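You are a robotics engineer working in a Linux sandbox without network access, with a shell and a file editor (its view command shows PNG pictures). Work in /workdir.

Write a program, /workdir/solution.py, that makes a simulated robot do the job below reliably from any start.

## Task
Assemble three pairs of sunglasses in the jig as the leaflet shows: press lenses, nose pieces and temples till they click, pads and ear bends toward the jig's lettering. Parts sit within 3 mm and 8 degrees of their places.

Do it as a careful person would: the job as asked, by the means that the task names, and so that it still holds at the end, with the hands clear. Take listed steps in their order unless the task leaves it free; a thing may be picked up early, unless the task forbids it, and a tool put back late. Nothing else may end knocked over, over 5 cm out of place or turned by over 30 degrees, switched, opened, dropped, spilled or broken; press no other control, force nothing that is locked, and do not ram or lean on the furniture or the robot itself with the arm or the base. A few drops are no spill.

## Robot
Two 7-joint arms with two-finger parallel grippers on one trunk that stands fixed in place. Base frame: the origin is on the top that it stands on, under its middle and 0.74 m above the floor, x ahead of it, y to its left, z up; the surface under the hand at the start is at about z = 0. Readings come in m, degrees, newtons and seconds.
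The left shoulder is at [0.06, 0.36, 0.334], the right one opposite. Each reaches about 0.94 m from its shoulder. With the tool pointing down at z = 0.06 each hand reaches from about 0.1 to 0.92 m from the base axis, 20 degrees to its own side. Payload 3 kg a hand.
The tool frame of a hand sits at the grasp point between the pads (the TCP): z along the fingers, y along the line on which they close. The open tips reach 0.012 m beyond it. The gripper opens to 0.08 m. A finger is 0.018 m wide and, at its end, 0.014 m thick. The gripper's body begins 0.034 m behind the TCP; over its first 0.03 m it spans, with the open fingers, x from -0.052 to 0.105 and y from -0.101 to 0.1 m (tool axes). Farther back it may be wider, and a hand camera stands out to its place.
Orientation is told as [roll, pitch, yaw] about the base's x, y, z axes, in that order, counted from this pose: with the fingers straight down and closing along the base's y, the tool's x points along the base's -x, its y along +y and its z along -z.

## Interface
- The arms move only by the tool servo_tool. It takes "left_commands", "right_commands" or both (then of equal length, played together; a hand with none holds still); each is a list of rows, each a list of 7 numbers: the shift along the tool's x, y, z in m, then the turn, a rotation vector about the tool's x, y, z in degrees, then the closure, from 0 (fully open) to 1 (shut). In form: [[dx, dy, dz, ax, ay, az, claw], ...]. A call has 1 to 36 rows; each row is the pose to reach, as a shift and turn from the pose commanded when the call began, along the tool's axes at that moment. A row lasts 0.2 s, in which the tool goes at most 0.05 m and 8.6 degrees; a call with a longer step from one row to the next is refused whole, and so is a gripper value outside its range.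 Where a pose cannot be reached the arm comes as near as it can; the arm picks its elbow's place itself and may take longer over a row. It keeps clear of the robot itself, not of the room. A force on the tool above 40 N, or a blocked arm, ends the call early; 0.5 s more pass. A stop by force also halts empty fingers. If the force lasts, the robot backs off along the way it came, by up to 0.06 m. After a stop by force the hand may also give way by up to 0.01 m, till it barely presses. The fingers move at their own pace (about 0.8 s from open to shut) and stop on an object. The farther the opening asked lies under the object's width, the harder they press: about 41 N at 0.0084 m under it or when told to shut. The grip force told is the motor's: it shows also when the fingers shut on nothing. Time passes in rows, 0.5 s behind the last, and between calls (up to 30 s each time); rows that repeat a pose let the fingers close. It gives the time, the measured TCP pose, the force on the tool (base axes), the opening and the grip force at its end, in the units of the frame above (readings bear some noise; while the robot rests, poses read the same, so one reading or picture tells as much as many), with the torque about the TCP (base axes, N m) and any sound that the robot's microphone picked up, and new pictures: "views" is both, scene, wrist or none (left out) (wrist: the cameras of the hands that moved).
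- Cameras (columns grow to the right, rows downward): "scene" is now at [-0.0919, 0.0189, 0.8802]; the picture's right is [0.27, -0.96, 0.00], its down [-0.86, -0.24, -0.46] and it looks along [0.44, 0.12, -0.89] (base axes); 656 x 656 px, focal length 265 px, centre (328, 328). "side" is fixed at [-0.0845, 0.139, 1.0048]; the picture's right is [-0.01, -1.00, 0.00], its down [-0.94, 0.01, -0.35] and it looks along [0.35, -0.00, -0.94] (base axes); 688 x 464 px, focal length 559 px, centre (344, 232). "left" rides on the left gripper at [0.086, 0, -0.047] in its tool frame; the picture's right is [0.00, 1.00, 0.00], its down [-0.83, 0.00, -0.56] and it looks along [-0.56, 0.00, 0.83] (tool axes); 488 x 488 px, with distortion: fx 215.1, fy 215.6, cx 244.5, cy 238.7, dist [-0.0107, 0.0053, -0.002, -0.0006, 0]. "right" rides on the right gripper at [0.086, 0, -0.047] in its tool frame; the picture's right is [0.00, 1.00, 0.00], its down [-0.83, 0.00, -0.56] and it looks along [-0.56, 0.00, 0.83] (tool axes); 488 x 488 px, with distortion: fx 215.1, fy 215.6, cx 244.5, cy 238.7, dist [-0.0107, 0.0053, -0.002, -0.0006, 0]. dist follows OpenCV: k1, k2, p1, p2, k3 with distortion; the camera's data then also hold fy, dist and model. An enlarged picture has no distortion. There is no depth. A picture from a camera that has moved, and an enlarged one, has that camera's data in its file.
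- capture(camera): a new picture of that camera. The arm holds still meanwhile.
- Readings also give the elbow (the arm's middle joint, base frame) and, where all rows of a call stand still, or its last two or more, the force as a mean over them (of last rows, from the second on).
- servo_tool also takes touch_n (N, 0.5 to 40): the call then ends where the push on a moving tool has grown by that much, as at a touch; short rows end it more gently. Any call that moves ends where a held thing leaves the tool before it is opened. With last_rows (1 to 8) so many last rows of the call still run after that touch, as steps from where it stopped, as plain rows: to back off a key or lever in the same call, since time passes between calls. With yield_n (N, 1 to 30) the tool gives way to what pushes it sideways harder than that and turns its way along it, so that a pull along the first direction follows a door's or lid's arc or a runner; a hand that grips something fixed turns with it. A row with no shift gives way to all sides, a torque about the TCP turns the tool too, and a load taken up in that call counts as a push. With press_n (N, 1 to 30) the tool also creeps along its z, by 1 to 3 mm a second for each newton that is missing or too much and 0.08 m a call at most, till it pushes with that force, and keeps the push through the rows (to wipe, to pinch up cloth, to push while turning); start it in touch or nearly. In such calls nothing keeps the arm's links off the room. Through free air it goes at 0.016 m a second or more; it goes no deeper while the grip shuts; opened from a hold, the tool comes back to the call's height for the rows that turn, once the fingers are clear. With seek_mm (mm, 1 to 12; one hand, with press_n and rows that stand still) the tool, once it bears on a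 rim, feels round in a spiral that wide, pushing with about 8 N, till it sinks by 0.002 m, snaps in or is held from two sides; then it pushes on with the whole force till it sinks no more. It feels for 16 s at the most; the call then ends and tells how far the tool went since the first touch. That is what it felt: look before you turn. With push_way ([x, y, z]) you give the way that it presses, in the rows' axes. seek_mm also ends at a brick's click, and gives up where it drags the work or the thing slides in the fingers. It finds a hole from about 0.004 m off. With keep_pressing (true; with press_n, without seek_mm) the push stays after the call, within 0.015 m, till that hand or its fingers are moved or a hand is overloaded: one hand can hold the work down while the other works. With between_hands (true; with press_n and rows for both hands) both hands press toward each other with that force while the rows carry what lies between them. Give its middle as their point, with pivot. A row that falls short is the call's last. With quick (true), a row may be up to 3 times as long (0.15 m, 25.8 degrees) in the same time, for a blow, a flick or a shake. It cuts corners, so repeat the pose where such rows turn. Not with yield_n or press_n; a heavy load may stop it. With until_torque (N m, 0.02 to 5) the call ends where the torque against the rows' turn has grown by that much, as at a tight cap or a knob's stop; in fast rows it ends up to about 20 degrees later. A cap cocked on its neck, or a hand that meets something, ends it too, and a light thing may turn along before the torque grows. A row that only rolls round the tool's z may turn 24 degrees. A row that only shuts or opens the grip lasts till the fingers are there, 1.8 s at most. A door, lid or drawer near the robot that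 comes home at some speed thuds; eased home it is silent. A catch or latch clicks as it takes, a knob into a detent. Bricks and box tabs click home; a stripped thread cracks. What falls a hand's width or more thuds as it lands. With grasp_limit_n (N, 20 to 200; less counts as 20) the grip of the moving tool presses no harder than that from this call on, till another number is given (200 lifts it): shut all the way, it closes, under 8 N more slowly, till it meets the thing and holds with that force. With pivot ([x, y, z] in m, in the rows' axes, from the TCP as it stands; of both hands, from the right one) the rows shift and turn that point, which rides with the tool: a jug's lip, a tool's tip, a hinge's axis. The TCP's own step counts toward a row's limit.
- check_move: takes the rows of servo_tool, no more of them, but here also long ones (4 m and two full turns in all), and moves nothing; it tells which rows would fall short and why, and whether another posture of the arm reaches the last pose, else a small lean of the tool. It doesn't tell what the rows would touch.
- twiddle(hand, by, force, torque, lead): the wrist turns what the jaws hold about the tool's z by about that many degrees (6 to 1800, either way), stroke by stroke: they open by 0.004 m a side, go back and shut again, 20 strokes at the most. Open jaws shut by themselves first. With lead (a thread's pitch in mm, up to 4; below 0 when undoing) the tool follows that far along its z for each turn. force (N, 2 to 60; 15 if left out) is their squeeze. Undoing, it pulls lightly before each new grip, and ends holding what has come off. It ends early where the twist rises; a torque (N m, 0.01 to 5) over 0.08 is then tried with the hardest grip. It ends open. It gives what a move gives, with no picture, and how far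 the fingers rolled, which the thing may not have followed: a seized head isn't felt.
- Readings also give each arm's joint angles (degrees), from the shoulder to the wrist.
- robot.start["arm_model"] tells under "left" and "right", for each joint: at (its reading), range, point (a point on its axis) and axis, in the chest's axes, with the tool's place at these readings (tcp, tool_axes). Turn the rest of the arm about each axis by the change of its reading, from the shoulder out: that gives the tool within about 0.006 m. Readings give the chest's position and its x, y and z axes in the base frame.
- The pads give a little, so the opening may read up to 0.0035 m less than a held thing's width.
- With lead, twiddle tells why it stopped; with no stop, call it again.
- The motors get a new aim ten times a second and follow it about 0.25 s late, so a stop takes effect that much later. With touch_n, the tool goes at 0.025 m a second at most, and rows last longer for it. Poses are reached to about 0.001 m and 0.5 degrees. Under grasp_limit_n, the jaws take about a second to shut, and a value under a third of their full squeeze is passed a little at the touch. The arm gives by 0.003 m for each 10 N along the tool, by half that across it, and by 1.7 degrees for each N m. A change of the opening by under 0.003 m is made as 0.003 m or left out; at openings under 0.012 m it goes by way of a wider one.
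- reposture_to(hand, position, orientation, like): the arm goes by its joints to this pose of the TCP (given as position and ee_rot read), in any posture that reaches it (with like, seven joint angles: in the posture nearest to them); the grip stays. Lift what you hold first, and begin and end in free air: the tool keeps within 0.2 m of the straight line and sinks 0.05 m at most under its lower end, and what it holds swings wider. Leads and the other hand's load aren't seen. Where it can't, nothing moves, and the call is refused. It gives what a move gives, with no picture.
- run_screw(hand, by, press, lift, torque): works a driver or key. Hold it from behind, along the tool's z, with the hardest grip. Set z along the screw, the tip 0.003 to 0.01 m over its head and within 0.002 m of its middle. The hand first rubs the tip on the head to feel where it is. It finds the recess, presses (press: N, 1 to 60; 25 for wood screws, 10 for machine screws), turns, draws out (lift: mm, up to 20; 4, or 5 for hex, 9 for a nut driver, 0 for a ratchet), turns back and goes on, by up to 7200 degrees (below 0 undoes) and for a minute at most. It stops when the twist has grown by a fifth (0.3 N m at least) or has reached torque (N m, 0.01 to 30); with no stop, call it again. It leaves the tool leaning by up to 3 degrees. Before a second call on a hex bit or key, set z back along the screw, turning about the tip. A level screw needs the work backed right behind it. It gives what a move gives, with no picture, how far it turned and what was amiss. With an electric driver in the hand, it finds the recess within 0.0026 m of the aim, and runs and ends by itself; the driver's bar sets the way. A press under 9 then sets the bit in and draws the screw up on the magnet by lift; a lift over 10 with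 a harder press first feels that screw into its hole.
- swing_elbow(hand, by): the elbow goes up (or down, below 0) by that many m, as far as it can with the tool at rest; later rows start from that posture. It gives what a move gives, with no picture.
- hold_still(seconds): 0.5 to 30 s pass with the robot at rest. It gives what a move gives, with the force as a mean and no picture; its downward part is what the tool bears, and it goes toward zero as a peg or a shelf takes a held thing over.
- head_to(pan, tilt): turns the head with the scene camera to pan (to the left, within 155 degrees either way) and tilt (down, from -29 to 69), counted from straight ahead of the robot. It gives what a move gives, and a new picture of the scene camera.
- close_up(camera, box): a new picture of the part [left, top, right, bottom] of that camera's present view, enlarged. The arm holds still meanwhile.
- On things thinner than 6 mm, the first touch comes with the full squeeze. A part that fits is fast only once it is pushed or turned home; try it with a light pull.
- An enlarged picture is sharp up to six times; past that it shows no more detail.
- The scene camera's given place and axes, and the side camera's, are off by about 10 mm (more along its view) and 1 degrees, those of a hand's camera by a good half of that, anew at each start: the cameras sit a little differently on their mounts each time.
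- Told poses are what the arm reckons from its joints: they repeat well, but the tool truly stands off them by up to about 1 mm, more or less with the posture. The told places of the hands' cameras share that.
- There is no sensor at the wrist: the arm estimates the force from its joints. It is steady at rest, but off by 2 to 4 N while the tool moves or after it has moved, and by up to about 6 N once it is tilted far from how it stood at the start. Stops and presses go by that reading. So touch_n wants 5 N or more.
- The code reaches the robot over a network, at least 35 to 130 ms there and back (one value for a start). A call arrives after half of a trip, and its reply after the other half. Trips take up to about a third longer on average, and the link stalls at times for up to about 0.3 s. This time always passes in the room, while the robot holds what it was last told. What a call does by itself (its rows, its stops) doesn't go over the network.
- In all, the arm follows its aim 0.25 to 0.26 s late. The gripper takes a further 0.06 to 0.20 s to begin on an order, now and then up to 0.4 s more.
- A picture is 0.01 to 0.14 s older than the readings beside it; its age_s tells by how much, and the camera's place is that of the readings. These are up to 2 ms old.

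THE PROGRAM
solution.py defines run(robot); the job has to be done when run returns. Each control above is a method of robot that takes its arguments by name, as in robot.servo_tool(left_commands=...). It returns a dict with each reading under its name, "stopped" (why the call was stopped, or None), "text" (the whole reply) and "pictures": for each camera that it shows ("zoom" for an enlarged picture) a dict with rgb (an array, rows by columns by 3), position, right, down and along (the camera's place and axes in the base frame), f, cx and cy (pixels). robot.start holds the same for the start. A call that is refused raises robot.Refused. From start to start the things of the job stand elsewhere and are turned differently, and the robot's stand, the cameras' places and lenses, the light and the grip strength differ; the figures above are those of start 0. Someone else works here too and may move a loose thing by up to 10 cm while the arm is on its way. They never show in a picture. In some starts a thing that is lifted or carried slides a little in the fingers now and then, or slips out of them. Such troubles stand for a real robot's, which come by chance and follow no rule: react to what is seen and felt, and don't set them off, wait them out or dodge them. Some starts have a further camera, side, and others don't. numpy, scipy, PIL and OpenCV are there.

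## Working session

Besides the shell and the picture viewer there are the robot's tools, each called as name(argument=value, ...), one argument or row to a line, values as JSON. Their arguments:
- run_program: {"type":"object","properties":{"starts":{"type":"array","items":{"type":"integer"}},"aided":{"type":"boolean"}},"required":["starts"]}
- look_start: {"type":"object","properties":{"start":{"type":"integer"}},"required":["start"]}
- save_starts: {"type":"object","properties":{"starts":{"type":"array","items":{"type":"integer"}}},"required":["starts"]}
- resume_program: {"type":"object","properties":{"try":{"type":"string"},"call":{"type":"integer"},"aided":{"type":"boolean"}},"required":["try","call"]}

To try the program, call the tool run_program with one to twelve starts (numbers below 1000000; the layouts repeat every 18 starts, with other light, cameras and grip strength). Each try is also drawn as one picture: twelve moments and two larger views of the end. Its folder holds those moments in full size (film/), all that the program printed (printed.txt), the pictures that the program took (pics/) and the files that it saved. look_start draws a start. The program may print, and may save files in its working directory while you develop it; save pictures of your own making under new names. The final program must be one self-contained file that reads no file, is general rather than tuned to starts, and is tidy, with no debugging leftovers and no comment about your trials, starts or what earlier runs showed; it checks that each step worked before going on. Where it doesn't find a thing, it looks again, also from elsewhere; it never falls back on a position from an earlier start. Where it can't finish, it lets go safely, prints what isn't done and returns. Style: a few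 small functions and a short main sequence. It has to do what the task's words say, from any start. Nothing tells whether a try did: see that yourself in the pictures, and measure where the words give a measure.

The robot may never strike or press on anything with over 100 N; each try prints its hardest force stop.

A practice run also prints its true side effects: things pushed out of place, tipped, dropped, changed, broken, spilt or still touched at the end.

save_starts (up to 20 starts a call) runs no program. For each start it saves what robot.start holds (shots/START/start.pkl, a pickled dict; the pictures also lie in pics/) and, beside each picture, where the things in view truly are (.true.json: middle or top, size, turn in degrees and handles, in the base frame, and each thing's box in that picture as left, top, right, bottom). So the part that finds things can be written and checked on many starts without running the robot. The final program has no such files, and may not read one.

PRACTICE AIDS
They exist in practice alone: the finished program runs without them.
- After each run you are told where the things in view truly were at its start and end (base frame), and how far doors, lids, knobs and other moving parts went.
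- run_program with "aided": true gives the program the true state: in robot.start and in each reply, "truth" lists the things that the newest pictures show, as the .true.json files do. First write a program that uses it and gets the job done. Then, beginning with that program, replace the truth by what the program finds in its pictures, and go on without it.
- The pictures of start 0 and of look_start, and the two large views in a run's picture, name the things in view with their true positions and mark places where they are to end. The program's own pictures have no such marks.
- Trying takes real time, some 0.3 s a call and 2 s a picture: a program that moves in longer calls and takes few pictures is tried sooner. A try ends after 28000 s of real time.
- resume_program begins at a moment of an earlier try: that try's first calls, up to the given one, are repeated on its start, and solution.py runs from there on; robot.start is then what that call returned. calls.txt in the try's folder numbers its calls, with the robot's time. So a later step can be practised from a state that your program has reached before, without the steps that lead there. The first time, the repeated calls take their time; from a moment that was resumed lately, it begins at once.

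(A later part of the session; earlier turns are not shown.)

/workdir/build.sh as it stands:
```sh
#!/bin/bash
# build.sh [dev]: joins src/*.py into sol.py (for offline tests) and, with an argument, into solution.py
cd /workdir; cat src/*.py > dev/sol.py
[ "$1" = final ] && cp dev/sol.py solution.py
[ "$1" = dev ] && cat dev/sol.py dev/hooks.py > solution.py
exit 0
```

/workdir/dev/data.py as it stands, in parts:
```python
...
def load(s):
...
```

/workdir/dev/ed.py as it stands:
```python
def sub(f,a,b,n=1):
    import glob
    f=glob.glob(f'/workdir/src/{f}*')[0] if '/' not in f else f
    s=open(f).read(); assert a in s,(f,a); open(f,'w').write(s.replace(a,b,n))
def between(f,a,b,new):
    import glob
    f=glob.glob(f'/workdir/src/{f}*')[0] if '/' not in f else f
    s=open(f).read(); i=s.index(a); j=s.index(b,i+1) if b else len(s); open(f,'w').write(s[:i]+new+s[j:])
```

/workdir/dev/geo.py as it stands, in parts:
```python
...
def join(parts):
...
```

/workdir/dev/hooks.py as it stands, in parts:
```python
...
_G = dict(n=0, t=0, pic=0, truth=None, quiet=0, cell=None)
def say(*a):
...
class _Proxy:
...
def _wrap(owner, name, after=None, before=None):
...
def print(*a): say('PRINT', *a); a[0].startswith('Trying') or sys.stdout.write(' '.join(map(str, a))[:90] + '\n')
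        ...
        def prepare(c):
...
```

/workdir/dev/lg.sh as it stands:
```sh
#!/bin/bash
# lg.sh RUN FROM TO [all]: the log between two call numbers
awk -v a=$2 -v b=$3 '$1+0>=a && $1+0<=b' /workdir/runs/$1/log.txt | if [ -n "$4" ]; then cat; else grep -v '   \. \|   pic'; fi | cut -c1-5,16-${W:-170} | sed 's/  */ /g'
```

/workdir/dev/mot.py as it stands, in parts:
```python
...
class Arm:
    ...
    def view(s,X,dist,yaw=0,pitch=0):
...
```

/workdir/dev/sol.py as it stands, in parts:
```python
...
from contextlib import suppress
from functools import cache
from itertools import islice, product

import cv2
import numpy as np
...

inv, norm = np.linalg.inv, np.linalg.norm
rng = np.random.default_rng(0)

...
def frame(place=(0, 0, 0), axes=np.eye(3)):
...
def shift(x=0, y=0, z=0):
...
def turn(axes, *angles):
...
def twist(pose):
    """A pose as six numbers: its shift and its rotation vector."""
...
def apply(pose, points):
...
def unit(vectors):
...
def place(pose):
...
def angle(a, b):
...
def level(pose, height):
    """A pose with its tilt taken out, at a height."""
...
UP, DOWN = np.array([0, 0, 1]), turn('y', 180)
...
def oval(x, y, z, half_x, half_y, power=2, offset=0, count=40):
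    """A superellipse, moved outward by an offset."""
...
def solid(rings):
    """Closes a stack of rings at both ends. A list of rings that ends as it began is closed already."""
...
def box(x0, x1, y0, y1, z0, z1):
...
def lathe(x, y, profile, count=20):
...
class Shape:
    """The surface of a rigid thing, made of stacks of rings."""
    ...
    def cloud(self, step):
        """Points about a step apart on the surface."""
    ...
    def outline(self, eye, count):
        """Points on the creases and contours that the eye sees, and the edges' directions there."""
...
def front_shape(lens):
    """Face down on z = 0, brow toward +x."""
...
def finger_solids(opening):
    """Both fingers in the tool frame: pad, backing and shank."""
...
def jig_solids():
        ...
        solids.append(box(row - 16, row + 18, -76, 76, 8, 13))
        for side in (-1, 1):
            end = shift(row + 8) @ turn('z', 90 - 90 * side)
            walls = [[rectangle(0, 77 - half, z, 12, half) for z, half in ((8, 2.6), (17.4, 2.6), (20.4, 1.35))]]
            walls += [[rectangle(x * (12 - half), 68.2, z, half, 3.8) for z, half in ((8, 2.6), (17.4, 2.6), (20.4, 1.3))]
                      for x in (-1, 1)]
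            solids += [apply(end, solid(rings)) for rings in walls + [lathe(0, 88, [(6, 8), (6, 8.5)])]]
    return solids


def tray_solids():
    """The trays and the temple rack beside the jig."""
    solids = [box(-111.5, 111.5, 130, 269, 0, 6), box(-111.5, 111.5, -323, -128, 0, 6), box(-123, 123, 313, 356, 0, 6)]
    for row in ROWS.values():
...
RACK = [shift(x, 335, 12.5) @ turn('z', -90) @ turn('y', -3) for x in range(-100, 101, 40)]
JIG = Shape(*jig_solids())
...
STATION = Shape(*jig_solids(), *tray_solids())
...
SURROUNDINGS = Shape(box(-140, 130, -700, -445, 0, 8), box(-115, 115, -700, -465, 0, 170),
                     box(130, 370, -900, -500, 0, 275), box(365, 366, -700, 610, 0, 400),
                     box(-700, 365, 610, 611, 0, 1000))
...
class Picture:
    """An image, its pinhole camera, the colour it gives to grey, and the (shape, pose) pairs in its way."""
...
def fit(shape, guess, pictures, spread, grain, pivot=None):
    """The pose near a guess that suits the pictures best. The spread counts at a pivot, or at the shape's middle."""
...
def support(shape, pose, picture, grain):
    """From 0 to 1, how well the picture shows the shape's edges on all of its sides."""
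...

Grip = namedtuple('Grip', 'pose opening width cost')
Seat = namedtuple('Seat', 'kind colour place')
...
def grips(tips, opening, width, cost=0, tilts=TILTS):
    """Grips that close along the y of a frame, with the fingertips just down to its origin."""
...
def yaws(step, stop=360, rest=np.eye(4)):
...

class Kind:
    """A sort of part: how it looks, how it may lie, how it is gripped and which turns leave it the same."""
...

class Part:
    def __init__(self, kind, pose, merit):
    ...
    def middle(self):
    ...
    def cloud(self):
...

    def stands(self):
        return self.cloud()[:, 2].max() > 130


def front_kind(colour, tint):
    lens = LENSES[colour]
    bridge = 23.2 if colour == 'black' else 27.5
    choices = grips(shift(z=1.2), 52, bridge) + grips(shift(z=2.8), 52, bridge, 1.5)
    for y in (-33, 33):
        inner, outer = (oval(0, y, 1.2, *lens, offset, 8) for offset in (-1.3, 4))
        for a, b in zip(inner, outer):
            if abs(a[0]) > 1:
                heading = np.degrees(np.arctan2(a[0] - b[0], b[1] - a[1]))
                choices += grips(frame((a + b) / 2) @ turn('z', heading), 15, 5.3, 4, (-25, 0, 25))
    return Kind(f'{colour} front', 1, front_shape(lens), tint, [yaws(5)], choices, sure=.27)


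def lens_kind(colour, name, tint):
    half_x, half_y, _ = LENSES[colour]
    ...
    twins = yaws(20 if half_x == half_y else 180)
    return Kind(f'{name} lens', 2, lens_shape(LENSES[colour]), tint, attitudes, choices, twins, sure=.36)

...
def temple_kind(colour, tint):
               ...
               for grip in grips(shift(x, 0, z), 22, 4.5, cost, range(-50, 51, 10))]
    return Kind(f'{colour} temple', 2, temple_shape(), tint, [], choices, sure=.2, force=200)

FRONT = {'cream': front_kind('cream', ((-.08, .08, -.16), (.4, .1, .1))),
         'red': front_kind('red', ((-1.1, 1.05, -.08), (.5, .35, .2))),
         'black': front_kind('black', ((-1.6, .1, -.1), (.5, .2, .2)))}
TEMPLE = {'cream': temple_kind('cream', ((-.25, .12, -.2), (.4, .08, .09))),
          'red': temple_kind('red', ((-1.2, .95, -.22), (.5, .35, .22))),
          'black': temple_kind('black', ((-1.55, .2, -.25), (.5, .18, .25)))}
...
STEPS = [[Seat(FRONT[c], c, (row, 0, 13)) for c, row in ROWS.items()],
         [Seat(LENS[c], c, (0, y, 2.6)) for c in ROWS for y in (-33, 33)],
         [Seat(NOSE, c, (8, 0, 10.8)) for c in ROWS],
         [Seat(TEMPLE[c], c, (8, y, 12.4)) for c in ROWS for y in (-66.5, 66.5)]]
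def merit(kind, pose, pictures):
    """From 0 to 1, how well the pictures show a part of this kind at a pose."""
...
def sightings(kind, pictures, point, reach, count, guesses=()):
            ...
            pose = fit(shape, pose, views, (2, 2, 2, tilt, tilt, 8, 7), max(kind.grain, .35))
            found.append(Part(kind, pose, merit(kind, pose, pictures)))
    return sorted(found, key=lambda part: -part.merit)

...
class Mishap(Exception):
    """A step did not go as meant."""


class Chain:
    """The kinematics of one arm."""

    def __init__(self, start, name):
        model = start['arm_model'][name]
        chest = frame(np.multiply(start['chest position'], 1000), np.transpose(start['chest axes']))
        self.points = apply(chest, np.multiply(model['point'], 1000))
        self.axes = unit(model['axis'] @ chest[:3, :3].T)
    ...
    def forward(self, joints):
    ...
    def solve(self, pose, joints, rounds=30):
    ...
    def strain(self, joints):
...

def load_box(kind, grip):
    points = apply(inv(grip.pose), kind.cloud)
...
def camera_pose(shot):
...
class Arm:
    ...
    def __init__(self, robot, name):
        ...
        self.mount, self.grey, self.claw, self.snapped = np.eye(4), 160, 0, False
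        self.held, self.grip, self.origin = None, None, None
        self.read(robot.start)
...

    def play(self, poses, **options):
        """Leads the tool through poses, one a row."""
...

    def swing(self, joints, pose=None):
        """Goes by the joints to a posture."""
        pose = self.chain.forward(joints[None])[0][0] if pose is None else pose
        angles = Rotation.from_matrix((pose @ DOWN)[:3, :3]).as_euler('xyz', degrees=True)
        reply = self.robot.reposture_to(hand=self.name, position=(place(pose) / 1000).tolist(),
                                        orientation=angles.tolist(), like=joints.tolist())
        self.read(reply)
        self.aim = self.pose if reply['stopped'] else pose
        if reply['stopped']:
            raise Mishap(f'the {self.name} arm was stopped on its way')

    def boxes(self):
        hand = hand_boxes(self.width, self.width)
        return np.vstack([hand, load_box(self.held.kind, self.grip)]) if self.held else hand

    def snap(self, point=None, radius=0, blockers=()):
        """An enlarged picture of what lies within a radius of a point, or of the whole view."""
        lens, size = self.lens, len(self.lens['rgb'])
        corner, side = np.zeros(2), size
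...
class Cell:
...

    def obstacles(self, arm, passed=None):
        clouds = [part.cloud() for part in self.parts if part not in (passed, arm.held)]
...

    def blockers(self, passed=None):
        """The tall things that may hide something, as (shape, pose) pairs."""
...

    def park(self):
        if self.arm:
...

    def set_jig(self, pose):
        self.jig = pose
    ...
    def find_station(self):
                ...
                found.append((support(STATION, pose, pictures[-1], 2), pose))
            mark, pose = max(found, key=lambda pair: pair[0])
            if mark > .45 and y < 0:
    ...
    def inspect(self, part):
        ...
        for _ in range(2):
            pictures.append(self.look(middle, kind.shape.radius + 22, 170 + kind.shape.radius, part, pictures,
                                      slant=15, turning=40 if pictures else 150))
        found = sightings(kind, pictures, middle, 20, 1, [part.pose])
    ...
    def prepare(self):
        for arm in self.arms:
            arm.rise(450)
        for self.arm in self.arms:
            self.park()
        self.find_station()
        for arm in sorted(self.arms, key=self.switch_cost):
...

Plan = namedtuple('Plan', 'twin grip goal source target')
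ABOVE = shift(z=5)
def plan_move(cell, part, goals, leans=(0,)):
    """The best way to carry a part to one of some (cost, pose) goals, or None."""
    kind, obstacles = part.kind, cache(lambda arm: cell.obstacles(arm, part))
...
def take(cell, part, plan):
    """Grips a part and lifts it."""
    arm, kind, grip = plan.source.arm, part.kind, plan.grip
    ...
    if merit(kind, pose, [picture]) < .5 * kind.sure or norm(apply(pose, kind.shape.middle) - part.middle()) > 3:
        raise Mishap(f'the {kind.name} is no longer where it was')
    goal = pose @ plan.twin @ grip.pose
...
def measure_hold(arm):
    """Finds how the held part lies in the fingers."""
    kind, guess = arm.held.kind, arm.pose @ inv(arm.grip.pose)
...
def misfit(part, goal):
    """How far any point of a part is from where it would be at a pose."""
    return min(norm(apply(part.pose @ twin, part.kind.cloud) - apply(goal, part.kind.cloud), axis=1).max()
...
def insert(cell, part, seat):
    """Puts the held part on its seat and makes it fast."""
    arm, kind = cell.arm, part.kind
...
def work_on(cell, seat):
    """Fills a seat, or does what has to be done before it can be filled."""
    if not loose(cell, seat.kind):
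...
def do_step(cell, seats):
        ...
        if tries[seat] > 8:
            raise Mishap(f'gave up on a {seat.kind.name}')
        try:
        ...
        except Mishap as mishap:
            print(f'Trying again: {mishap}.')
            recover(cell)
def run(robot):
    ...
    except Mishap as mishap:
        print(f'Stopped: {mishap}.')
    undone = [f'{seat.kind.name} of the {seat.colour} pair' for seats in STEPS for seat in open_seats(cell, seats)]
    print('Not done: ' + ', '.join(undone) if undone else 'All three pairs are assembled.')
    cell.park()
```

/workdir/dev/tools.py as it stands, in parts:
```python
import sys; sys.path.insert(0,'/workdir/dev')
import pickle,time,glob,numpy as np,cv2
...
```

```bash
cd /workdir
cat > src/60_plan.py <<'E'
# ---------------------------------------------------------------- planning

Stop = namedtuple('Stop', 'arm pose hover joints')
CORNERS = np.indices((2, 2, 2)).reshape(3, -1).T


def clearance(poses, boxes, obstacles, cap=15):
    """For each pose of some boxes, their distance from the table and from obstacle points, up to a cap."""
    room = np.full(len(poses), float(cap))
    for low, high in boxes:
        corners = apply(poses, low + CORNERS * (high - low)).reshape(len(poses), 8, 3)
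        room = np.minimum(room, corners[:, :, 2].min(1))
        near = obstacles
        for axis in (2, 1, 0):
            near = near[(near[:, axis] > corners[..., axis].min() - cap) & (near[:, axis] < corners[..., axis].max() + cap)]
        if len(near):
            beyond = np.abs(apply(shift(*-(low + high) / 2) @ inv(poses), near)) - (high - low) / 2
            room = np.minimum(room, (norm(np.maximum(beyond, 0), axis=2) + np.minimum(beyond.max(2), 0)).min(1))
    return room


class Room:
    """The free room round one arm, among obstacle points."""

    def __init__(self, arm, obstacles):
        self.arm, self.points = arm, obstacles
        self.tall = KDTree(obstacles[(obstacles[:, 2] > 35) & (norm(obstacles[:, :2] - arm.base, axis=1) > 95)])

    def around_arm(self, joints):
        """For each row of joint angles, the distance of the elbow, forearm and wrist from everything."""
        bones = self.arm.chain.bones(joints)
        return np.minimum(bones[:, :, 2] - 40, self.tall.query(bones, distance_upper_bound=80)[0]).min(1) - 58

    def along(self, path):
        """For each row of joint angles, the distances of the hand with its load and of the arm from everything."""
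        pieces = np.array_split(self.arm.chain.forward(path)[0], len(path) // 10 + 1)
        hand = np.concatenate([clearance(poses, self.arm.boxes(), self.points) for poses in pieces])
        return np.c_[hand, self.around_arm(path)]

    def posture(self, pose, hover, joints_before):
        """The cheapest (cost, Stop) that lets the arm go straight between a hover pose and a pose."""
        chain = self.arm.chain
        high = chain.postures(hover) if norm(place(pose) - chain.points[0]) < 1000 else []
        if not len(high):
            return None
        low, usable = chain.solve(pose, high)
        room = self.around_arm(np.vstack([high, low])).reshape(2, -1).min(0)
        usable &= (np.abs(high - low).max(1) < 40) & (room > 0) & (np.abs(low[:, 2]) < 45)
        costs = (chain.strain(high) + chain.strain(low)) / 2 + np.abs(high - joints_before).max(1) / 300
        costs = np.where(usable, costs + np.maximum(0, 1 - room / 20), np.inf)
        return (costs.min(), Stop(self.arm, pose, hover, high[costs.argmin()])) if usable.any() else None

    def approach(self, pose, hand, load, joints_before):
        """The cheapest (cost, Stop) for coming straight down to a pose with the boxes of a hand and its load."""
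        points = self.points[norm(self.points[:, :2] - place(pose)[:2], axis=1) < 240]
        snugness = clearance(pose[None], hand, points, 4)[0]
        if snugness < .2:
            return None
        line = frame(np.outer(np.arange(8, 210, 8), UP)) @ pose
        overhead = points[points[:, 2] > max(35, place(pose)[2] - 20)]
        room = np.minimum(clearance(line, hand, points), clearance(line, load, overhead))
        free = (np.minimum.accumulate(room) > .2) & (np.minimum(room, clearance(line, load, points)) > 12)
        heights = np.nonzero(free[4:])[0] + 4
        offer = self.posture(pose, line[heights[0]], joints_before) if len(heights) else None
        return offer and (offer[0] + heights[0] / 15 + max(0, 2 - snugness) / 2, offer[1])


def cheapest(options, price, enough=4):
    """Prices (estimate, option) pairs, the most hopeful first. Returns the best (cost, result), or None."""
    offers = []
    for estimate, option in sorted(options, key=first):
        if offers and (len(offers) >= enough or estimate >= min(offers, key=first)[0]):
            break
        if offer := price(*option):
            offers.append((estimate + offer[0], offer[1]))
    return min(offers, key=first, default=None)


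def reach_estimate(arm, pose):
    """A rough cost of a tool pose, from its lean, its distances from the shoulders and the failures near it."""
    own, other = (norm(place(pose)[:2] - arm.base * (1, side)) for side in (1, -1))
    failures = sum(norm(place(pose) - place(old)) < 30 and norm(pose[:3, :3] - old[:3, :3]) < .4 for old in arm.failures)
    awkward = max(0, 330 - own) / 50 + max(0, own - 680) / 80 + max(0, 300 - other) / 100
    return angle(-pose[:3, 2], UP) / 25 + awkward + 3 * failures


def waypoints(route, step):
    """The postures along a route after its first, at most a step apart in each joint but the last."""
    counts = np.ceil(np.abs(np.diff(route, axis=0) * ([1] * 6 + [.6])).max(1) / step + 1e-9).astype(int)
    return np.vstack([np.linspace(a, b, count + 1)[1:] for a, b, count in zip(route, route[1:], counts)])


def stepping_stones(arm, goal):
    """Yields postures to go by on the way to a goal, the plainest first."""
    def lifted(joints, height):
        pose = arm.chain.forward(joints[None])[0][0]
        return arm.chain.solve(shift(z=max(0, height - pose[2, 3])) @ pose, joints[None], 8)[0][0]

    for height in (100, 160, 230, 320, 420):
        yield from (lifted(joints, height) for joints in (arm.joints, goal, (arm.joints + goal) / 2))
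    for _ in range(300):
        blend = rng.dirichlet((.5, .5, .2)) @ (arm.joints, goal, arm.parked) + rng.normal(size=7) * rng.uniform(3, 25)
        yield lifted(np.clip(blend, arm.chain.low, arm.chain.high), rng.uniform(50, 400))


def find_route(room, goal, plain=True):
    """A list of postures that leads clear of everything from the arm's present one to a goal, or None."""
    def clear(a, b):
        return all((room.along(waypoints([a, b], step)) > need).all() for step in (8, 1.5))

    start = room.arm.joints
    need = np.minimum(room.along(np.array([start, goal])).min(0) - 3, 10)
    if plain and clear(start, goal):
        return [start, goal]
    trees = [[start]], [[goal]]
    for stone in islice(stepping_stones(room.arm, goal), 0 if plain else 15, None):
        nearest = [sorted(tree, key=lambda path: norm(path[-1] - stone) + 40 * len(path))[:3] for tree in trees]
        links = [next((path + [stone] for path in paths if clear(path[-1], stone)), None) for paths in nearest]
        if all(links):
            return links[0] + links[1][-2::-1]
        for tree, link in zip(trees, links):
            tree += [link] if link else []
    return None


def travel(stop, room):
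    """Takes the arm to the stop's hover pose by a way that is clear of the obstacles."""
    for plain in (True, False, False):
        route = find_route(room, stop.joints, plain)
        if route and all(stop.arm.swing(joints) for joints in waypoints(route, 45)[:-1]):
            if stop.arm.swing(stop.joints, stop.hover):
                return
    stop.arm.failures.append(stop.pose)
    raise Mishap(f'the {stop.arm.name} arm found no way')


E
cat > tmp/e.py <<'E'
import sys; sys.path.insert(0,'/workdir/dev')
from ed import *
sub('10',"from itertools import islice, product\n","from itertools import islice, product\nfrom operator import itemgetter\n")
sub('10',"inv, norm = np.linalg.inv, np.linalg.norm\n","inv, norm, first = np.linalg.inv, np.linalg.norm, itemgetter(0)\n")
sub('20',"box(365, 366, -700, 610, 0, 400)","box(365, 366, -900, 610, 0, 1000)")
# ---- arms
sub('50','''    """A step did not go as meant."""
''','''    """A step did not go as meant."""


class Gone(Mishap):
    """A part is no longer where it was."""

    def __init__(self, part, how):
        super().__init__(f'a {part.kind.name} {how}')
        self.part = part
''')
between('50',"        self.held, self.grip, self.origin =","    def play(",'''        self.held, self.grip, self.origin, self.failures = None, None, None, []
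        self.read(robot.start)
        self.aim, self.camera = self.pose, inv(self.pose) @ camera_pose(self.lens)
        self.base = self.chain.points[0, :2]
        self.foot = Shape(solid(lathe(*self.base, [(90, 0), (90, 420)]))).cloud(15)
        self.parking = shift(350, self.base[1], 700) @ DOWN
        postures = self.chain.postures(self.parking)
        self.parked = postures[self.chain.strain(postures).argmin()]

    def read(self, reply):
        position, angles = np.multiply(reply[f'{self.name}_position'], 1000), reply[f'{self.name}_ee_rot']
        self.pose, self.joints = frame(position) @ turn('xyz', *angles) @ DOWN, np.array(reply[f'{self.name}_joint angles'])
        self.width, self.push = reply[f'{self.name}_gripper_width'] * 1000, reply[f'{self.name}_contact_force'][2]
        self.snapped |= 'snap' in reply['text']
        if self.held:
            self.held.pose = self.pose @ inv(self.grip.pose)
            if self.width < self.grip.width - (6 if self.grip.rough else 2.5) or 'left the tool' in reply['text']:
                part, self.held, self.aim = self.held, None, self.pose
                raise Gone(part, 'slipped out of the fingers')
        return reply

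    def body(self):
        """Points on the arm and its hand as they stand now."""
        bones = self.chain.bones(self.joints[None])[0]
        bones = np.vstack([np.linspace(self.chain.points[0], bones[0], 5), bones])
        return np.vstack([(bones[:, None] + BALL).reshape(-1, 3), apply(self.pose, HAND)])

''')
sub('50',"def load_box(","""HAND = Shape(*[box(*corners.T.ravel()) for corners in hand_boxes(0, 80)]).cloud(15)
BALL = 70 * unit(Shape(box(-1, 1, -1, 1, -1, 1)).cloud(.5))


def load_box(""")
between('50',"    def swing(","    def boxes(",'''    def swing(self, joints, pose=None):
        """Goes by the joints to a posture, or leads the tool along the same way. Tells whether it got there."""
        pose = self.chain.forward(joints[None])[0][0] if pose is None else pose
        angles = Rotation.from_matrix((pose @ DOWN)[:3, :3]).as_euler('xyz', degrees=True)
        try:
            reply = self.read(self.robot.reposture_to(hand=self.name, position=(place(pose) / 1000).tolist(),
                                                      orientation=angles.tolist(), like=joints.tolist()))
            self.aim = self.pose if reply['stopped'] else pose
        except self.robot.Refused:
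            if np.abs(joints - self.joints)[[2, 4]].max() > 35:
                return False
            reply = self.play([*self.chain.forward(np.linspace(self.joints, joints, 31)[1:-1])[0], pose, pose])
        if reply['stopped']:
            self.failures.append(pose)
            raise Mishap(f'the {self.name} arm was stopped on its way')
        return norm(place(self.pose) - place(pose)) < 5

''')
between('50',"    def snap(",None,'''    def outline(self):
        """The hand as a (shape, pose) pair."""
        return Shape(*finger_solids(self.width), box(-21, 21, -102, 102, -100, -36)), self.pose

    def snap(self, point=None, radius=0, blockers=()):
        """An enlarged picture of what lies within a radius of a point, or of the whole view."""
        lens, size = self.lens, len(self.lens['rgb'])
        corner, side = np.zeros(2), size
        if point is not None:
            local = apply(inv(self.pose @ self.camera @ self.mount), point)[0]
            side = np.clip(2 * lens['f'] * radius * norm(local) / local[2] ** 2, size / 6, size)
            corner = np.clip(local[:2] / local[2] * lens['f'] + (lens['cx'], lens['cy']) - side / 2, 0, size - side)
        shot = self.robot.close_up(camera=self.name, box=[int(v) for v in (*corner, *corner + side)])['pictures']['zoom']
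        return Picture(shot['rgb'], camera_pose(shot) @ self.mount, shot['f'], np.array([shot['cx'], shot['cy']]) - .5,
                       self.grey, [self.outline(), *blockers])


''')
# ---- parts
sub('40',"Grip = namedtuple('Grip', 'pose opening width cost')","Grip = namedtuple('Grip', 'pose opening width cost rough', defaults=[False])")
between('40',"class Kind:","class Part:",'''@dataclass(eq=False)
class Kind:
    """A sort of part."""
    name: str
    count: int
    shape: Shape
    tint: tuple
    attitudes: list                 # groups of ways in which it may lie
    grips: list
    twins: tuple = (np.eye(4),)     # turns that leave it the same
    grain: float = .45              # mm a pixel for fitting
    sure: float = .27               # the merit from which a sighting counts
    force: float = 22               # of the grip
    slack: float = 3                # how far above a grip the fingers may stop
    gap: float = 3.5                # how far above its seat it may touch

    def __post_init__(self):
        self.cloud = self.shape.cloud(2)


''')
sub('10',"from functools","from dataclasses import dataclass\nfrom functools")
sub('40','''    def stands(self):
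        return self.cloud()[:, 2].max() > 130
''','''    def stands(self):
        return self.cloud()[:, 2].max() > 130

    def rough_grips(self):
        """Grips across the part as it lies, from all sides. They serve to move it but may let it turn."""
        found = []
        for yaw in yaws(10, 180):
            points = apply(inv(yaw), self.cloud())
            a, b = (points[np.abs(points[:, 1] - end(points[:, 1])) < .7].mean(0) for end in (np.min, np.max))
            if abs(b[0] - a[0]) < 13 and abs(b[2] - a[2]) < 5 and b[1] - a[1] < 60:
                for depth in (1, 3):
                    tips = inv(self.pose) @ yaw @ shift(*(a + b) / 2) @ shift(z=-abs(b[2] - a[2]) / 2 - depth)
                    found += grips(tips, b[1] - a[1] + 9, b[1] - a[1], 3 + abs(b[0] - a[0]) / 8 + 1 / depth)
        return [grip._replace(rough=True) for grip in found]
''')
between('40',"    for y in (-33, 33):\n        inner","def lens_kind",'''    for side in (-1, 1):
        choices += grips(shift(0, 33 * side, 1.5) @ turn('z', 90), 2 * lens[0] + 18, 2 * lens[0] + 7, 2.5)
        choices += grips(shift(8, 67 * side, 6) @ turn('z', 90), 24, 12, 3.5)
        inner, outer = (oval(0, 33 * side, 1.2, *lens, offset, 12) for offset in (-1.3, 4))
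        for a, b in zip(inner, outer):
            if abs(a[0]) > 1:
                heading = np.degrees(np.arctan2(a[0] - b[0], b[1] - a[1]))
                choices += grips(frame((a + b) / 2) @ turn('z', heading), 15, 5, 4, range(-40, 41, 20))
    return Kind(f'{colour} front', 1, front_shape(lens), tint, [yaws(5)], choices, gap=2.5)


''')
sub('40',"twins, sure=.36)","twins, sure=.36, slack=1.5, gap=7)")
sub('40',"tint, [], choices, sure=.2, force=200)","tint, [], choices, sure=.2, force=200, gap=4)")
sub('40',"""            found.append(Part(kind, pose, merit(kind, pose, pictures)))
""","""            upright = max(pose @ kind.twins, key=lambda twin: twin[2, 2])
            found.append(Part(kind, upright, merit(kind, pose, pictures)))
""")
# ---- cell
between('70',"    def obstacles(","    def blockers(",'''    def room(self, arm, passed=None):
        clouds = [part.cloud() for part in self.parts if part not in (passed, arm.held)]
        return Room(arm, np.vstack([self.fixtures, POLE, *clouds, arm.foot, self.other(arm).foot, self.other(arm).body()]))

    def other(self, arm):
        return self.arms[arm is self.arms[0]]

''')
between('70',"    def park(","    def set_jig(",'''    def park(self, arm):
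        travel(Stop(arm, arm.parking, arm.parking, arm.parked), self.room(arm))

    def go(self, stop):
        if self.arm and stop.arm is not self.arm:
            self.park(self.arm)
        self.arm = stop.arm
        travel(stop, self.room(stop.arm))

    def switch_cost(self, arm):
        return 0 if arm is self.arm else 1.5

    def viewpoint(self, point, radius, distance, slant=0, heading=None, unlike=(), arms=None, turning=150):
        """A stop from which a camera sees a ball: at about a slant and a heading, and unlike some pictures."""
        options, room = [], cache(self.room)
        for arm, yaw, pitch, aside in product(arms or self.arms, yaws(45), (-15, 0, 17, 34), (0, -17, -34)):
            attitude = yaw @ turn('y', pitch) @ DOWN
            camera = attitude @ arm.camera @ arm.mount
            sight = (camera @ turn('x', -aside))[:3, 2]
            pose = frame(point - distance * sight - place(camera)) @ attitude
            if abs(aside) + np.degrees(np.arctan(radius / distance)) < 47:
                cost = sum(8 * np.exp(-(angle(sight, point - place(other.camera)) / 25) ** 2) for other in unlike)
                cost += abs(angle(-sight, UP) - slant) / 20 + norm(twist(inv(arm.pose) @ pose)[3:]) / turning
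                cost += 0 if heading is None else angle(sight * (1, 1, 0), heading) / 30 - 4 * sight[2]
                options.append((cost + reach_estimate(arm, pose) + self.switch_cost(arm), (arm, pose)))

        def price(arm, pose):
            clear = clearance(pose[None], arm.boxes(), room(arm).points, 30)[0] > 25
            return clear and room(arm).posture(pose, pose, arm.joints)

        if offer := cheapest(options, price):
            return offer[1]
        raise Mishap('no camera can be brought to a place')

    def look(self, point, radius, distance, passed=None, **wishes):
        """Brings a camera to a ball and takes a picture of it. A view that cannot be reached gives way to another."""
        try:
            self.go(self.viewpoint(point, radius, distance, **wishes))
        except Mishap:
            self.go(self.viewpoint(point, radius, distance, **wishes))
        return self.arm.snap(point, radius, self.blockers(passed))

    def glance(self, point, radius, line):
        """A picture of a ball along a level line, taken by the idle arm while the working one stays."""
        arm = self.other(self.arm)
        heading = line * np.sign(line[:2] @ (point[:2] - arm.base))
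        try:
            travel(self.viewpoint(point, radius, 340, 50, heading, arms=[arm]), self.room(arm))
            return arm.snap(point, radius, [*self.blockers(), self.arm.outline()])
        finally:
            self.park(arm)

''')
sub('70',"""part, pictures,
                                      slant=15, turning""","""part,
                                      slant=15, unlike=pictures, turning""")
sub('70',"""        for self.arm in self.arms:
            self.park()
""","""        for arm in self.arms:
            self.park(arm)
""")
sub('70',"max(found, key=lambda pair: pair[0])","max(found, key=first)")
E
python tmp/e.py
cat > src/80_job.py <<'E'
# ---------------------------------------------------------------- taking and placing

Plan = namedtuple('Plan', 'twin grip goal source target')
ABOVE = shift(z=5)


def approach_with(room, pose, kind, grip, joints_before):
    return room.approach(pose, hand_boxes(grip.width, grip.opening), load_box(kind, grip), joints_before)


def leaning(kind, pose, grip, lean):
    """A pose tipped about the line on which the jaws close, with its lowest point as high as before."""
    tipped = pose @ grip.pose @ turn('y', lean) @ inv(grip.pose)
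    return shift(z=apply(pose, kind.cloud)[:, 2].min() - apply(tipped, kind.cloud)[:, 2].min()) @ tipped


def plan_move(cell, part, goals, leans=(0,), rough=False):
    """The best way to carry a part to one of some (cost, pose) goals, or None."""
    kind, room = part.kind, cache(lambda arm: cell.room(arm, part))

    def price_target(source, twin, grip, goal):
        offer = approach_with(room(source.arm), ABOVE @ goal @ grip.pose, kind, grip, source.joints)
        return offer and (offer[0], Plan(twin, grip, goal, source, offer[1]))

    def price(arm, twin, grip):
        offer = approach_with(room(arm), part.pose @ twin @ grip.pose, kind, grip, arm.joints)
        if not offer or clearance(grip.pose[None], hand_boxes(0, 0)[:5], kind.cloud)[0] < 0:
            return None
        ends = [(cost + abs(lean) / 8, leaning(kind, goal, grip, lean)) for (cost, goal), lean in product(goals, leans)]
        best = cheapest([(cost + reach_estimate(arm, goal @ grip.pose), (offer[1], twin, grip, goal))
                         for cost, goal in ends if (goal @ grip.pose)[2, 2] < -.55], price_target, 2)
        return best and (offer[0] + best[0] - hope(arm, grip), best[1])

    def hope(arm, grip):
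        return min(cost + reach_estimate(arm, goal @ grip.pose) for cost, goal in goals[:3])

    options = []
    for twin, grip in [*product(kind.twins, kind.grips), *product([np.eye(4)], part.rough_grips() if rough else [])]:
        start = part.pose @ twin @ grip.pose
        if start[2, 2] < -.55 and abs(start[2, 1]) < .6:
            options += [(grip.cost + cell.switch_cost(arm) + reach_estimate(arm, start) + hope(arm, grip), (arm, twin, grip))
                        for arm in cell.arms]
    best = cheapest(options, price, 6)
    return best and best[1]


def take(cell, part, plan):
    """Grips a part and lifts it."""
    arm, kind, grip = plan.source.arm, part.kind, plan.grip
    cell.go(plan.source)
    arm.jaws(grip.opening)
    picture = arm.snap(part.middle(), kind.shape.radius + 15, cell.blockers(part))
    pose = fit(kind.shape, part.pose, [picture], (1, 1, .5, .5, .5, 1.5, 0), max(kind.grain, .35))
    if merit(kind, pose, [picture]) < .5 * kind.sure or norm(apply(pose, kind.shape.middle) - part.middle()) > 3.5:
        raise Gone(part, 'is no longer where it was')
    goal = pose @ plan.twin @ grip.pose
    if arm.lower(goal) < kind.slack:
        arm.jaws(0, grasp_limit_n=kind.force)
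    if not -(12 if grip.rough else 2.5) < arm.width - grip.width < 2.5:
        arm.failures.append(goal)
        let_go(arm, grip.opening, plan.source)
        raise Mishap(f'the fingers missed a {kind.name}')
    x, _, z = place(inv(goal) @ arm.pose)
    arm.held, arm.grip = part, grip._replace(pose=grip.pose @ shift(x, 0, z), width=arm.width)
    arm.origin = plan.source._replace(pose=arm.pose), pose @ plan.twin
    arm.rise(plan.source.hover[2, 3])


def let_go(arm, opening, stop):
    arm.held = None
    arm.jaws(opening)
    arm.rise(stop.hover[2, 3])


def sight(picture, shape, pose, spread=.7):
    """The pose of a thing at rest as one picture shows it, or the known pose where the picture is unclear."""
    spreads = np.array((1, 1, .4, .2, .2, .4, 0)) * spread
    seen = fit(shape, pose, [picture], spreads, .5)
    return seen if support(shape, seen, picture, .5) > .35 else pose


def side_picture(cell, shape, pose):
    """The idle arm's view of a held temple from the side, made to agree with the pose of the shape below it."""
    foot = cell.arm.held.pose
    picture = cell.glance(place(foot) - 15 * UP, 90, foot[:3, 1])
    picture.camera = pose @ inv(sight(picture, shape, pose, 1.5)) @ picture.camera
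    return picture


def measure_hold(arm, others=()):
    """Finds how the held part lies in the fingers."""
    part, kind = arm.held, arm.held.kind
    pictures = [arm.snap(part.middle(), kind.shape.radius + 8), *others]
    poses = [fit(kind.shape, part.pose, pictures, spread, kind.grain / 1.5, arm.grip.pose)
             for spread in ((1, .5, .5, .4, 1.5, 1, 0), (3, .5, 3, 1.5, 8, 2, 0))]
    marks = [merit(kind, pose, pictures) for pose in poses]
    part.pose = poses[int(marks[1] > 1.15 * marks[0])]
    arm.grip = arm.grip._replace(pose=inv(part.pose) @ arm.pose)


def hover_over(cell, shape, pose, offset):
    """Brings the held part over a place on a shape and measures both there. Returns the stop and that place."""
    arm, kind, goal = cell.arm, cell.arm.held.kind, pose @ offset
    for _ in range(3):
        offer = approach_with(cell.room(arm), ABOVE @ goal @ arm.grip.pose, kind, arm.grip, arm.joints)
        if not offer:
            break
        cell.go(offer[1])
        before = arm.grip.pose
        if shape is not STATION:
            picture = arm.snap(place(pose), shape.radius + 10, [*cell.blockers(), (kind.shape, arm.held.pose)])
            pose = sight(picture, shape, pose)
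        if not arm.grip.rough:
            measure_hold(arm, [side_picture(cell, shape, pose)] if arm.held.stands() else [])
        if np.abs(twist(inv(before) @ arm.grip.pose)).max() < 7:
            return offer[1], pose @ offset
    raise Mishap(f'a {kind.name} cannot be put down as it is held')


def set_on(cell, shape, pose, offset, gap):
    """Lowers the held part until it touches within a gap above a place on a shape. Returns the stop and that place."""
    arm = cell.arm
    for _ in range(3):
        stop, goal = hover_over(cell, shape, pose, offset)
        try:
            if arm.lower(shift(z=-2) @ goal @ arm.grip.pose) < gap + 2:
                return stop, goal
        except Gone as gone:
            if gone.part.pose[2, 3] - goal[2, 3] < gap and not gone.part.stands():
                return stop, goal
            raise
        arm.rise(stop.hover[2, 3])
    arm.failures.append(stop.pose)
    raise Mishap(f'a {arm.held.kind.name} does not go down')


def put_down(cell, goal):
    stop, _ = set_on(cell, STATION, cell.jig, inv(cell.jig) @ goal, 8)
    let_go(cell.arm, cell.arm.grip.opening, stop)


def free_places(cell, part):
    """The best (cost, pose) places at which to leave a part for a while: on the table, or a temple in the rack."""
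    points = np.vstack([cell.room(arm, part).points for arm in cell.arms])
    if part.kind in TEMPLE.values():
        taken = [place(other.pose) for other in cell.parts]
        goals = [goal for goal in cell.jig @ RACK if norm(taken - place(goal), axis=1).min() > 15]
    else:
        low, rest = KDTree(points), shift(z=-part.kind.cloud[:, 2].min())
        goals = [cell.jig @ shift(x, y) @ yaw @ rest
                 for x, y, yaw in product(range(-205, 240, 40), range(-380, 500, 40), yaws(90))]
        goals = [goal for goal in goals if low.query(apply(goal, part.kind.cloud[::5]))[0].min() > 25]
    tall = KDTree(points[(points[:, 2] > 40) & (points[:, 2] < 200), :2])
    costs = [norm(place(goal) - part.middle()) / 300 + max(0, 140 - tall.query(place(goal)[:2])[0]) / 25
             + min(reach_estimate(arm, level(goal, 0) @ DOWN) for arm in cell.arms) for goal in goals]
    return sorted(zip(costs, goals), key=first)[:32]


def set_aside(cell, part):
    """Moves a part to a free place, from where it is easy to take."""
    goals = free_places(cell, part)
    loosely = part.kind not in TEMPLE.values()
    plan = goals and plan_move(cell, part, goals, (0, -25, 25) if loosely else (0,), loosely)
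    if not plan:
        raise Mishap(f'a {part.kind.name} cannot be gripped where it lies')
    take(cell, part, plan)
    cell.go(plan.target)
    put_down(cell, plan.goal)


def put_back(cell):
    """Returns the held part to where it was taken from."""
    arm, (stop, pose) = cell.arm, cell.arm.origin
    if arm.held.stands():
        with suppress(Mishap):
            put_down(cell, pose)
    if arm.held:
        cell.go(stop)
        arm.lower(stop.pose)
        let_go(arm, arm.grip.opening, stop)


def press_home(cell, part, spot):
    """Presses on a part with the shut fingertips, above a spot. Tells whether it clicked."""
    options, room = [], cache(lambda arm: cell.room(arm, part))
    top, present = spot + UP * part.kind.cloud[:, 2].max(), level(cell.arm.aim @ DOWN, 0)
    for arm, yaw, tilt in product(cell.arms, yaws(30), (0, -15, 15, -30, 30)):
        tips = frame(top) @ frame(axes=(present @ yaw)[:3, :3]) @ turn('y', tilt) @ DOWN @ shift(5.5 * np.sign(tilt), 0, -12)
        cost = abs(tilt) / 8 + norm(twist(inv(arm.pose) @ tips)[3:]) / 100 + cell.switch_cost(arm)
        options.append((cost + reach_estimate(arm, tips), (arm, ABOVE @ tips)))
    offer = cheapest(options, lambda arm, pose: room(arm).approach(pose, hand_boxes(0, 0), [], arm.joints))
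    if not offer:
        raise Mishap(f'a {part.kind.name} cannot be pressed where it lies')
    stop, arm = offer[1], offer[1].arm
    cell.go(stop)
    arm.jaws(0)
    arm.snapped = False
    if arm.lower(shift(z=-7) @ stop.pose) > 7 or not arm.press():
        arm.failures.append(stop.pose)
    arm.rise(stop.hover[2, 3])
    return arm.snapped


# ---------------------------------------------------------------- the job

def holder(cell, seat):
    """The shape and the pose of what a seat is on: the jig for a front, and the front for the rest."""
    if seat.kind is FRONT[seat.colour]:
        return JIG, cell.jig
    return FRONT[seat.colour].shape, next(part.pose for part in cell.parts if part.kind is FRONT[seat.colour])


def seat_pose(cell, seat):
    return holder(cell, seat)[1] @ shift(*seat.place)


def loose(cell, kind=None):
    return [part for part in cell.parts if kind in (part.kind, None) and not part.seat]


def in_the_way(cell, part, goal, margin=5):
    """The loose parts that lie on a part or within a margin of where it is to go."""
    here, there = KDTree(part.cloud()[:, :2]), KDTree(apply(goal, part.kind.cloud)[:, :2])

    def covers(points):
        gaps, nearest = here.query(points[:, :2])
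        return (gaps < 1.5).any() and np.median((points[:, 2] - part.cloud()[nearest, 2])[gaps < 1.5]) > 0

    return [other for other in loose(cell) if other is not part and not other.stands()
            and (there.query(other.cloud()[:, :2])[0].min() < margin or covers(other.cloud()) and not part.stands())]


def misfit(part, goal):
    """How far any point of a part is from where it would be at a pose."""
    return min(norm(apply(part.pose @ twin, part.kind.cloud) - apply(goal, part.kind.cloud), axis=1).max()
               for twin in part.kind.twins)


def make_fast(cell, part, seat, goal):
    """Checks a front that lies in its nest, or presses another part that lies on its seat until it clicks."""
    if part.kind in FRONT.values():
        if not cell.inspect(part) or misfit(part, goal) > 3.5:
            raise Mishap(f'the {part.kind.name} does not lie in its nest')
        goal = level(part.pose, seat_pose(cell, seat)[2, 3])
    elif not any(press_home(cell, part, place(goal)) for _ in range(2)):
        raise Mishap(f'a {part.kind.name} did not click')
    part.pose, part.seat = goal, seat


def insert(cell, part, seat):
    """Puts the held part on its seat and makes it fast."""
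    arm = cell.arm
    arm.snapped = False
    stop, goal = set_on(cell, *holder(cell, seat), shift(*seat.place), part.kind.gap)
    if part.stands() and not arm.press():
        arm.rise(stop.hover[2, 3])
        raise Mishap(f'a {part.kind.name} did not click')
    let_go(arm, arm.grip.opening, stop)
    if arm.snapped:
        part.pose, part.seat = goal, seat
    else:
        make_fast(cell, part, seat, goal)


def measure(cell, part):
    if not part.stands() and not cell.inspect(part):
        raise Gone(part, 'is no longer where it was')


def work_on(cell, seat):
    """Fills a seat, or does what has to be done before it can be filled."""
    if not loose(cell, seat.kind):
        return cell.search()
    goal = seat_pose(cell, seat)
    part = min(loose(cell, seat.kind),
               key=lambda part: (misfit(part, goal) > 10, part.tries // 2, len(in_the_way(cell, part, goal))))
    part.tries += 1
    hindrances = in_the_way(cell, part, goal)
    if not hindrances:
        measure(cell, part)
        if misfit(part, goal) < 3.5 and part.tries % 2:
            return make_fast(cell, part, seat, goal)
        if plan := plan_move(cell, part, [(0, goal)]):
            take(cell, part, plan)
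            cell.go(plan.target)
            return insert(cell, part, seat)
        hindrances = in_the_way(cell, part, goal, 30) + in_the_way(cell, part, part.pose, 15) * (part.tries > 1)
    if hindrances:
        part = min(hindrances, key=lambda other: other.tries)
        part.tries += 1
        measure(cell, part)
    set_aside(cell, part)


def recover(cell, mishap):
    """Frees the hand after a mishap, and looks for a part that has gone."""
    cell.arm.rise(cell.arm.pose[2, 3] + 20)
    if cell.arm.held:
        put_back(cell)
    if isinstance(mishap, Gone):
        cell.parts.remove(mishap.part)
        cell.search(mishap.part.middle())


def open_seats(cell, seats):
    return [seat for seat in seats if seat not in [part.seat for part in cell.parts]]


def do_step(cell, seats):
    """Fills the seats of one of the leaflet's steps, those first that nothing is in the way of."""
    tries = Counter()

    def trouble(seat):
        goal = seat_pose(cell, seat)
        return tries[seat] // 3 + min([len(in_the_way(cell, part, goal)) for part in loose(cell, seat.kind)], default=9)

    while open_seats(cell, seats):
        seat = min(open_seats(cell, seats), key=trouble)
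        tries[seat] += 1
        if tries[seat] > 9:
            raise Mishap(f'gave up on a {seat.kind.name}')
        try:
            work_on(cell, seat)
        except Mishap as mishap:
            print(f'Trying again: {mishap}.')
            with suppress(Gone):
                recover(cell, mishap)


def run(robot):
    cell = Cell(robot)
    try:
        cell.prepare()
        for seats in STEPS:
            do_step(cell, seats)
    except Mishap as mishap:
        print(f'Stopped: {mishap}.')
    undone = [f'{seat.kind.name} of the {seat.colour} pair' for seats in STEPS for seat in open_seats(cell, seats)]
    print('Not done: ' + ', '.join(undone) if undone else 'All three pairs are assembled.')
    with suppress(Mishap):
        cell.park(cell.arm)
E
python - <<'E'
import sys; sys.path.insert(0,'/workdir/dev')
from ed import *
between('50',"    def lower(","    def rise(",'''    def lower(self, goal):
        """Moves over a pose, then gently down to it or to a touch on the way. Returns how far above it the tool ends."""
        self.glide(shift(z=self.aim[2, 3] - goal[2, 3]) @ goal)
        if self.aim[2, 3] - goal[2, 3] < 25 or not self.glide(shift(z=18) @ goal, 4, touch_n=8)['stopped']:
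            self.glide(goal, 1.2, touch_n=6)
        return self.pose[2, 3] - goal[2, 3]

''')
H='/workdir/dev/hooks.py'
between(H,"_wrap(None, 'polish'","_wrap(Cell, '__init__'","")
between(H,"_wrap(None, 'measure_hold'","_wrap(None, 'insert'","""_wrap(None, 'measure_hold', lambda r, arm, *a: say(' HOLD', arm.held.kind.name, twist(inv(_G['g0']) @ arm.grip.pose)), lambda arm, *a: _G.update(g0=arm.grip.pose))
_wrap(Arm, 'lower', lambda r, arm, goal: arm.held and say(' GAP', arm.held.kind.name, '%.1f' % (r - 2)))
_wrap(None, 'press_home', lambda r, c, part, *a: say(' PRESSED', part.kind.name, r))
""")
E
./build.sh dev && python -c "
import sys; sys.path.insert(0,'dev'); import sol"
cat > tmp/p1.py <<'E'
import sys; sys.path.insert(0,'/workdir/dev')
from tools import *
def lean(T): return angle(-T[:3,2],UP)
def fake_take(cell,part,plan):
    global o
    a=plan.source.arm; cell.arm=a
    for b in cell.arms: b.joints,b.pose=b.parked,b.parking
    a.joints=plan.source.joints; a.pose=plan.source.hover; a.held,a.grip,a.width=part,plan.grip,plan.grip.width
    t=time.time(); R=find_route(cell.room(a),plan.target.joints); a.held=None
    a.joints=plan.target.joints; a.pose=a.aim=plan.target.hover; cell.last=part
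    o+=' %s%s:%d/%d%s'%(part.kind.name.split()[-1][0],a.name[0].upper(),lean(plan.source.pose),lean(plan.target.pose),'f' if max(abs(plan.source.joints[4]),abs(plan.target.joints[4]))>100 else '')
    if plan.grip.cost>1.4: o+='c%.0f'%plan.grip.cost+'r'*plan.grip.rough
    if not R: o+='NOWAY'
    elif len(R)>4: o+='w%d'%len(R)
def fake_put(cell,goal):
    global o; p=cell.last; o+='(aside %d,%d)'%tuple(place(inv(cell.jig)@goal)[:2]); p.pose=goal if p.kind in TEMPLE.values() else level(goal,-p.kind.cloud[:,2].min())
def fake_insert(cell,part,seat,*a): part.pose,part.seat=seat_pose(cell,seat),seat
sol.take=fake_take; sol.put_down=fake_put; sol.insert=sol.make_fast=fake_insert; sol.measure=lambda c,p:True; Cell.go=lambda s,x:None; sol.recover=lambda c,m:None
def pr(s):
    global o; o+=' ['+s[14:]+']'
sol.print=pr
def play(c):
    global o; o=''; t=time.time()
    for b in c.arms: b.width=30
    try:
        for seats in STEPS: do_step(c,seats)
    except Mishap as m: o+=' STOP %s'%m
    return '%.0fs'%(time.time()-t)+o
if __name__=='__main__':
  for r in sys.argv[1:]:
    r,_,n=r.partition(':'); ns=sorted(int(f.split('/')[-1][:-4]) for f in glob.glob(rundir(r)+'/s/*.pkl'))
    print(r,play(state(r,int(n) if n else ns[0]))[:700],flush=True)
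E
export OMP_NUM_THREADS=1; (timeout 550 python tmp/p1.py 023_start18 023_start20 023_start21 & timeout 550 python tmp/p1.py 023_start22 023_start23 023_start28; wait)
```

```text
023_start22 25s fR:13/0(aside -205,20) fR:0/0 pR:30/39c6r(aside 154,-340) fR:0/0 fR:1/0 lR:10/0 lR:4/0 lR:0/0 lR:1/0 lR:5/0f lR:1/0 pR:1/0f pR:0/11fc4r(aside 194,-340) pR:0/0 pR:0/0 tR:6/10 tR:6/10 tR:46/47(aside 99,335) tR:7/10 tR:7/10 tR:7/10 tR:3/0
023_start18 39s fL:2/0c2 fL:22/0 fL:11/0c4 lL:12/0 lL:34/10 lL:3/0 lL:9/0 lL:4/0 lL:0/0 pL:10/8c4r(aside -165,-59) pL:0/0 pL:0/14fc4rw6(aside 234,299) pL:0/0w5 pL:5/10c2 tL:7/10 tL:6/10 [a red temple cannot be gripped where it lies.] [a red temple cannot be gripped where it lies.] tL:46/47(aside 99,334) tL:3/0 tL:26/30 tL:3/0 [a red temple cannot be gripped where it lies.] [a red temple cannot be gripped where it lies.] [a red temple cannot be gripped where it lies.] [a red temple cannot be gripped where it lies.] [a red temple cannot be gripped where it lies.] [a red temple cannot be gripped where it lies.] STOP gave up on a red temple
023_start23 23s fL:11/0c2 fL:0/0 fL:0/0 lL:9/0 lL:1/0 lL:1/0 lL:1/0 lL:1/0 [a green lens cannot be gripped where it lies.] [a green lens cannot be gripped where it lies.] [a green lens cannot be gripped where it lies.] [a green lens cannot be gripped where it lies.] [a green lens cannot be gripped where it lies.] [a green lens cannot be gripped where it lies.] [a green lens cannot be gripped where it lies.] [a green lens cannot be gripped where it lies.] [a green lens cannot be gripped where it lies.] STOP gave up on a green lens
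023_start20 68s fL:10/10 fL:15/0 pL:0/0c4r(aside -164,139) fL:2/0c2 lL:8/0 lL:6/0 lL:2/0 lL:4/0 lL:7/0 lL:0/0 [a nose piece cannot be gripped where it lies.] [a nose piece cannot be gripped where it lies.] pL:30/30c5r(aside -164,-20) pL:0/0 pL:0/0 [a nose piece cannot be gripped where it lies.] [a nose piece cannot be gripped where it lies.] [a nose piece cannot be gripped where it lies.] [a nose piece cannot be gripped where it lies.] [a nose piece cannot be gripped where it lies.] [a nose piece cannot be gripped where it lies.] STOP gave up on a nose piece
023_start21 13s fR:0/0 fR:0/0c2 fR:5/10 lR:8/0 lR:10/0 lR:3/0 lR:8/0 lR:6/0f lR:0/0f pR:0/0f pR:1/0f pR:0/1c4r(aside 154,-340) pR:0/0 tR:6/10 tR:3/0 tR:6/10 tR:6/10 tR:7/10 tR:3/0
023_start28 79s fR:5/0 fR:0/0c4 [a nose piece cannot be gripped where it lies.] [a nose piece cannot be gripped where it lies.] [a nose piece cannot be gripped where it lies.] [a nose piece cannot be gripped where it lies.] [a nose piece cannot be gripped where it lies.] [a nose piece cannot be gripped where it lies.] [a nose piece cannot be gripped where it lies.] [a nose piece cannot be gripped where it lies.] [a nose piece cannot be gripped where it lies.] STOP gave up on a black front
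```

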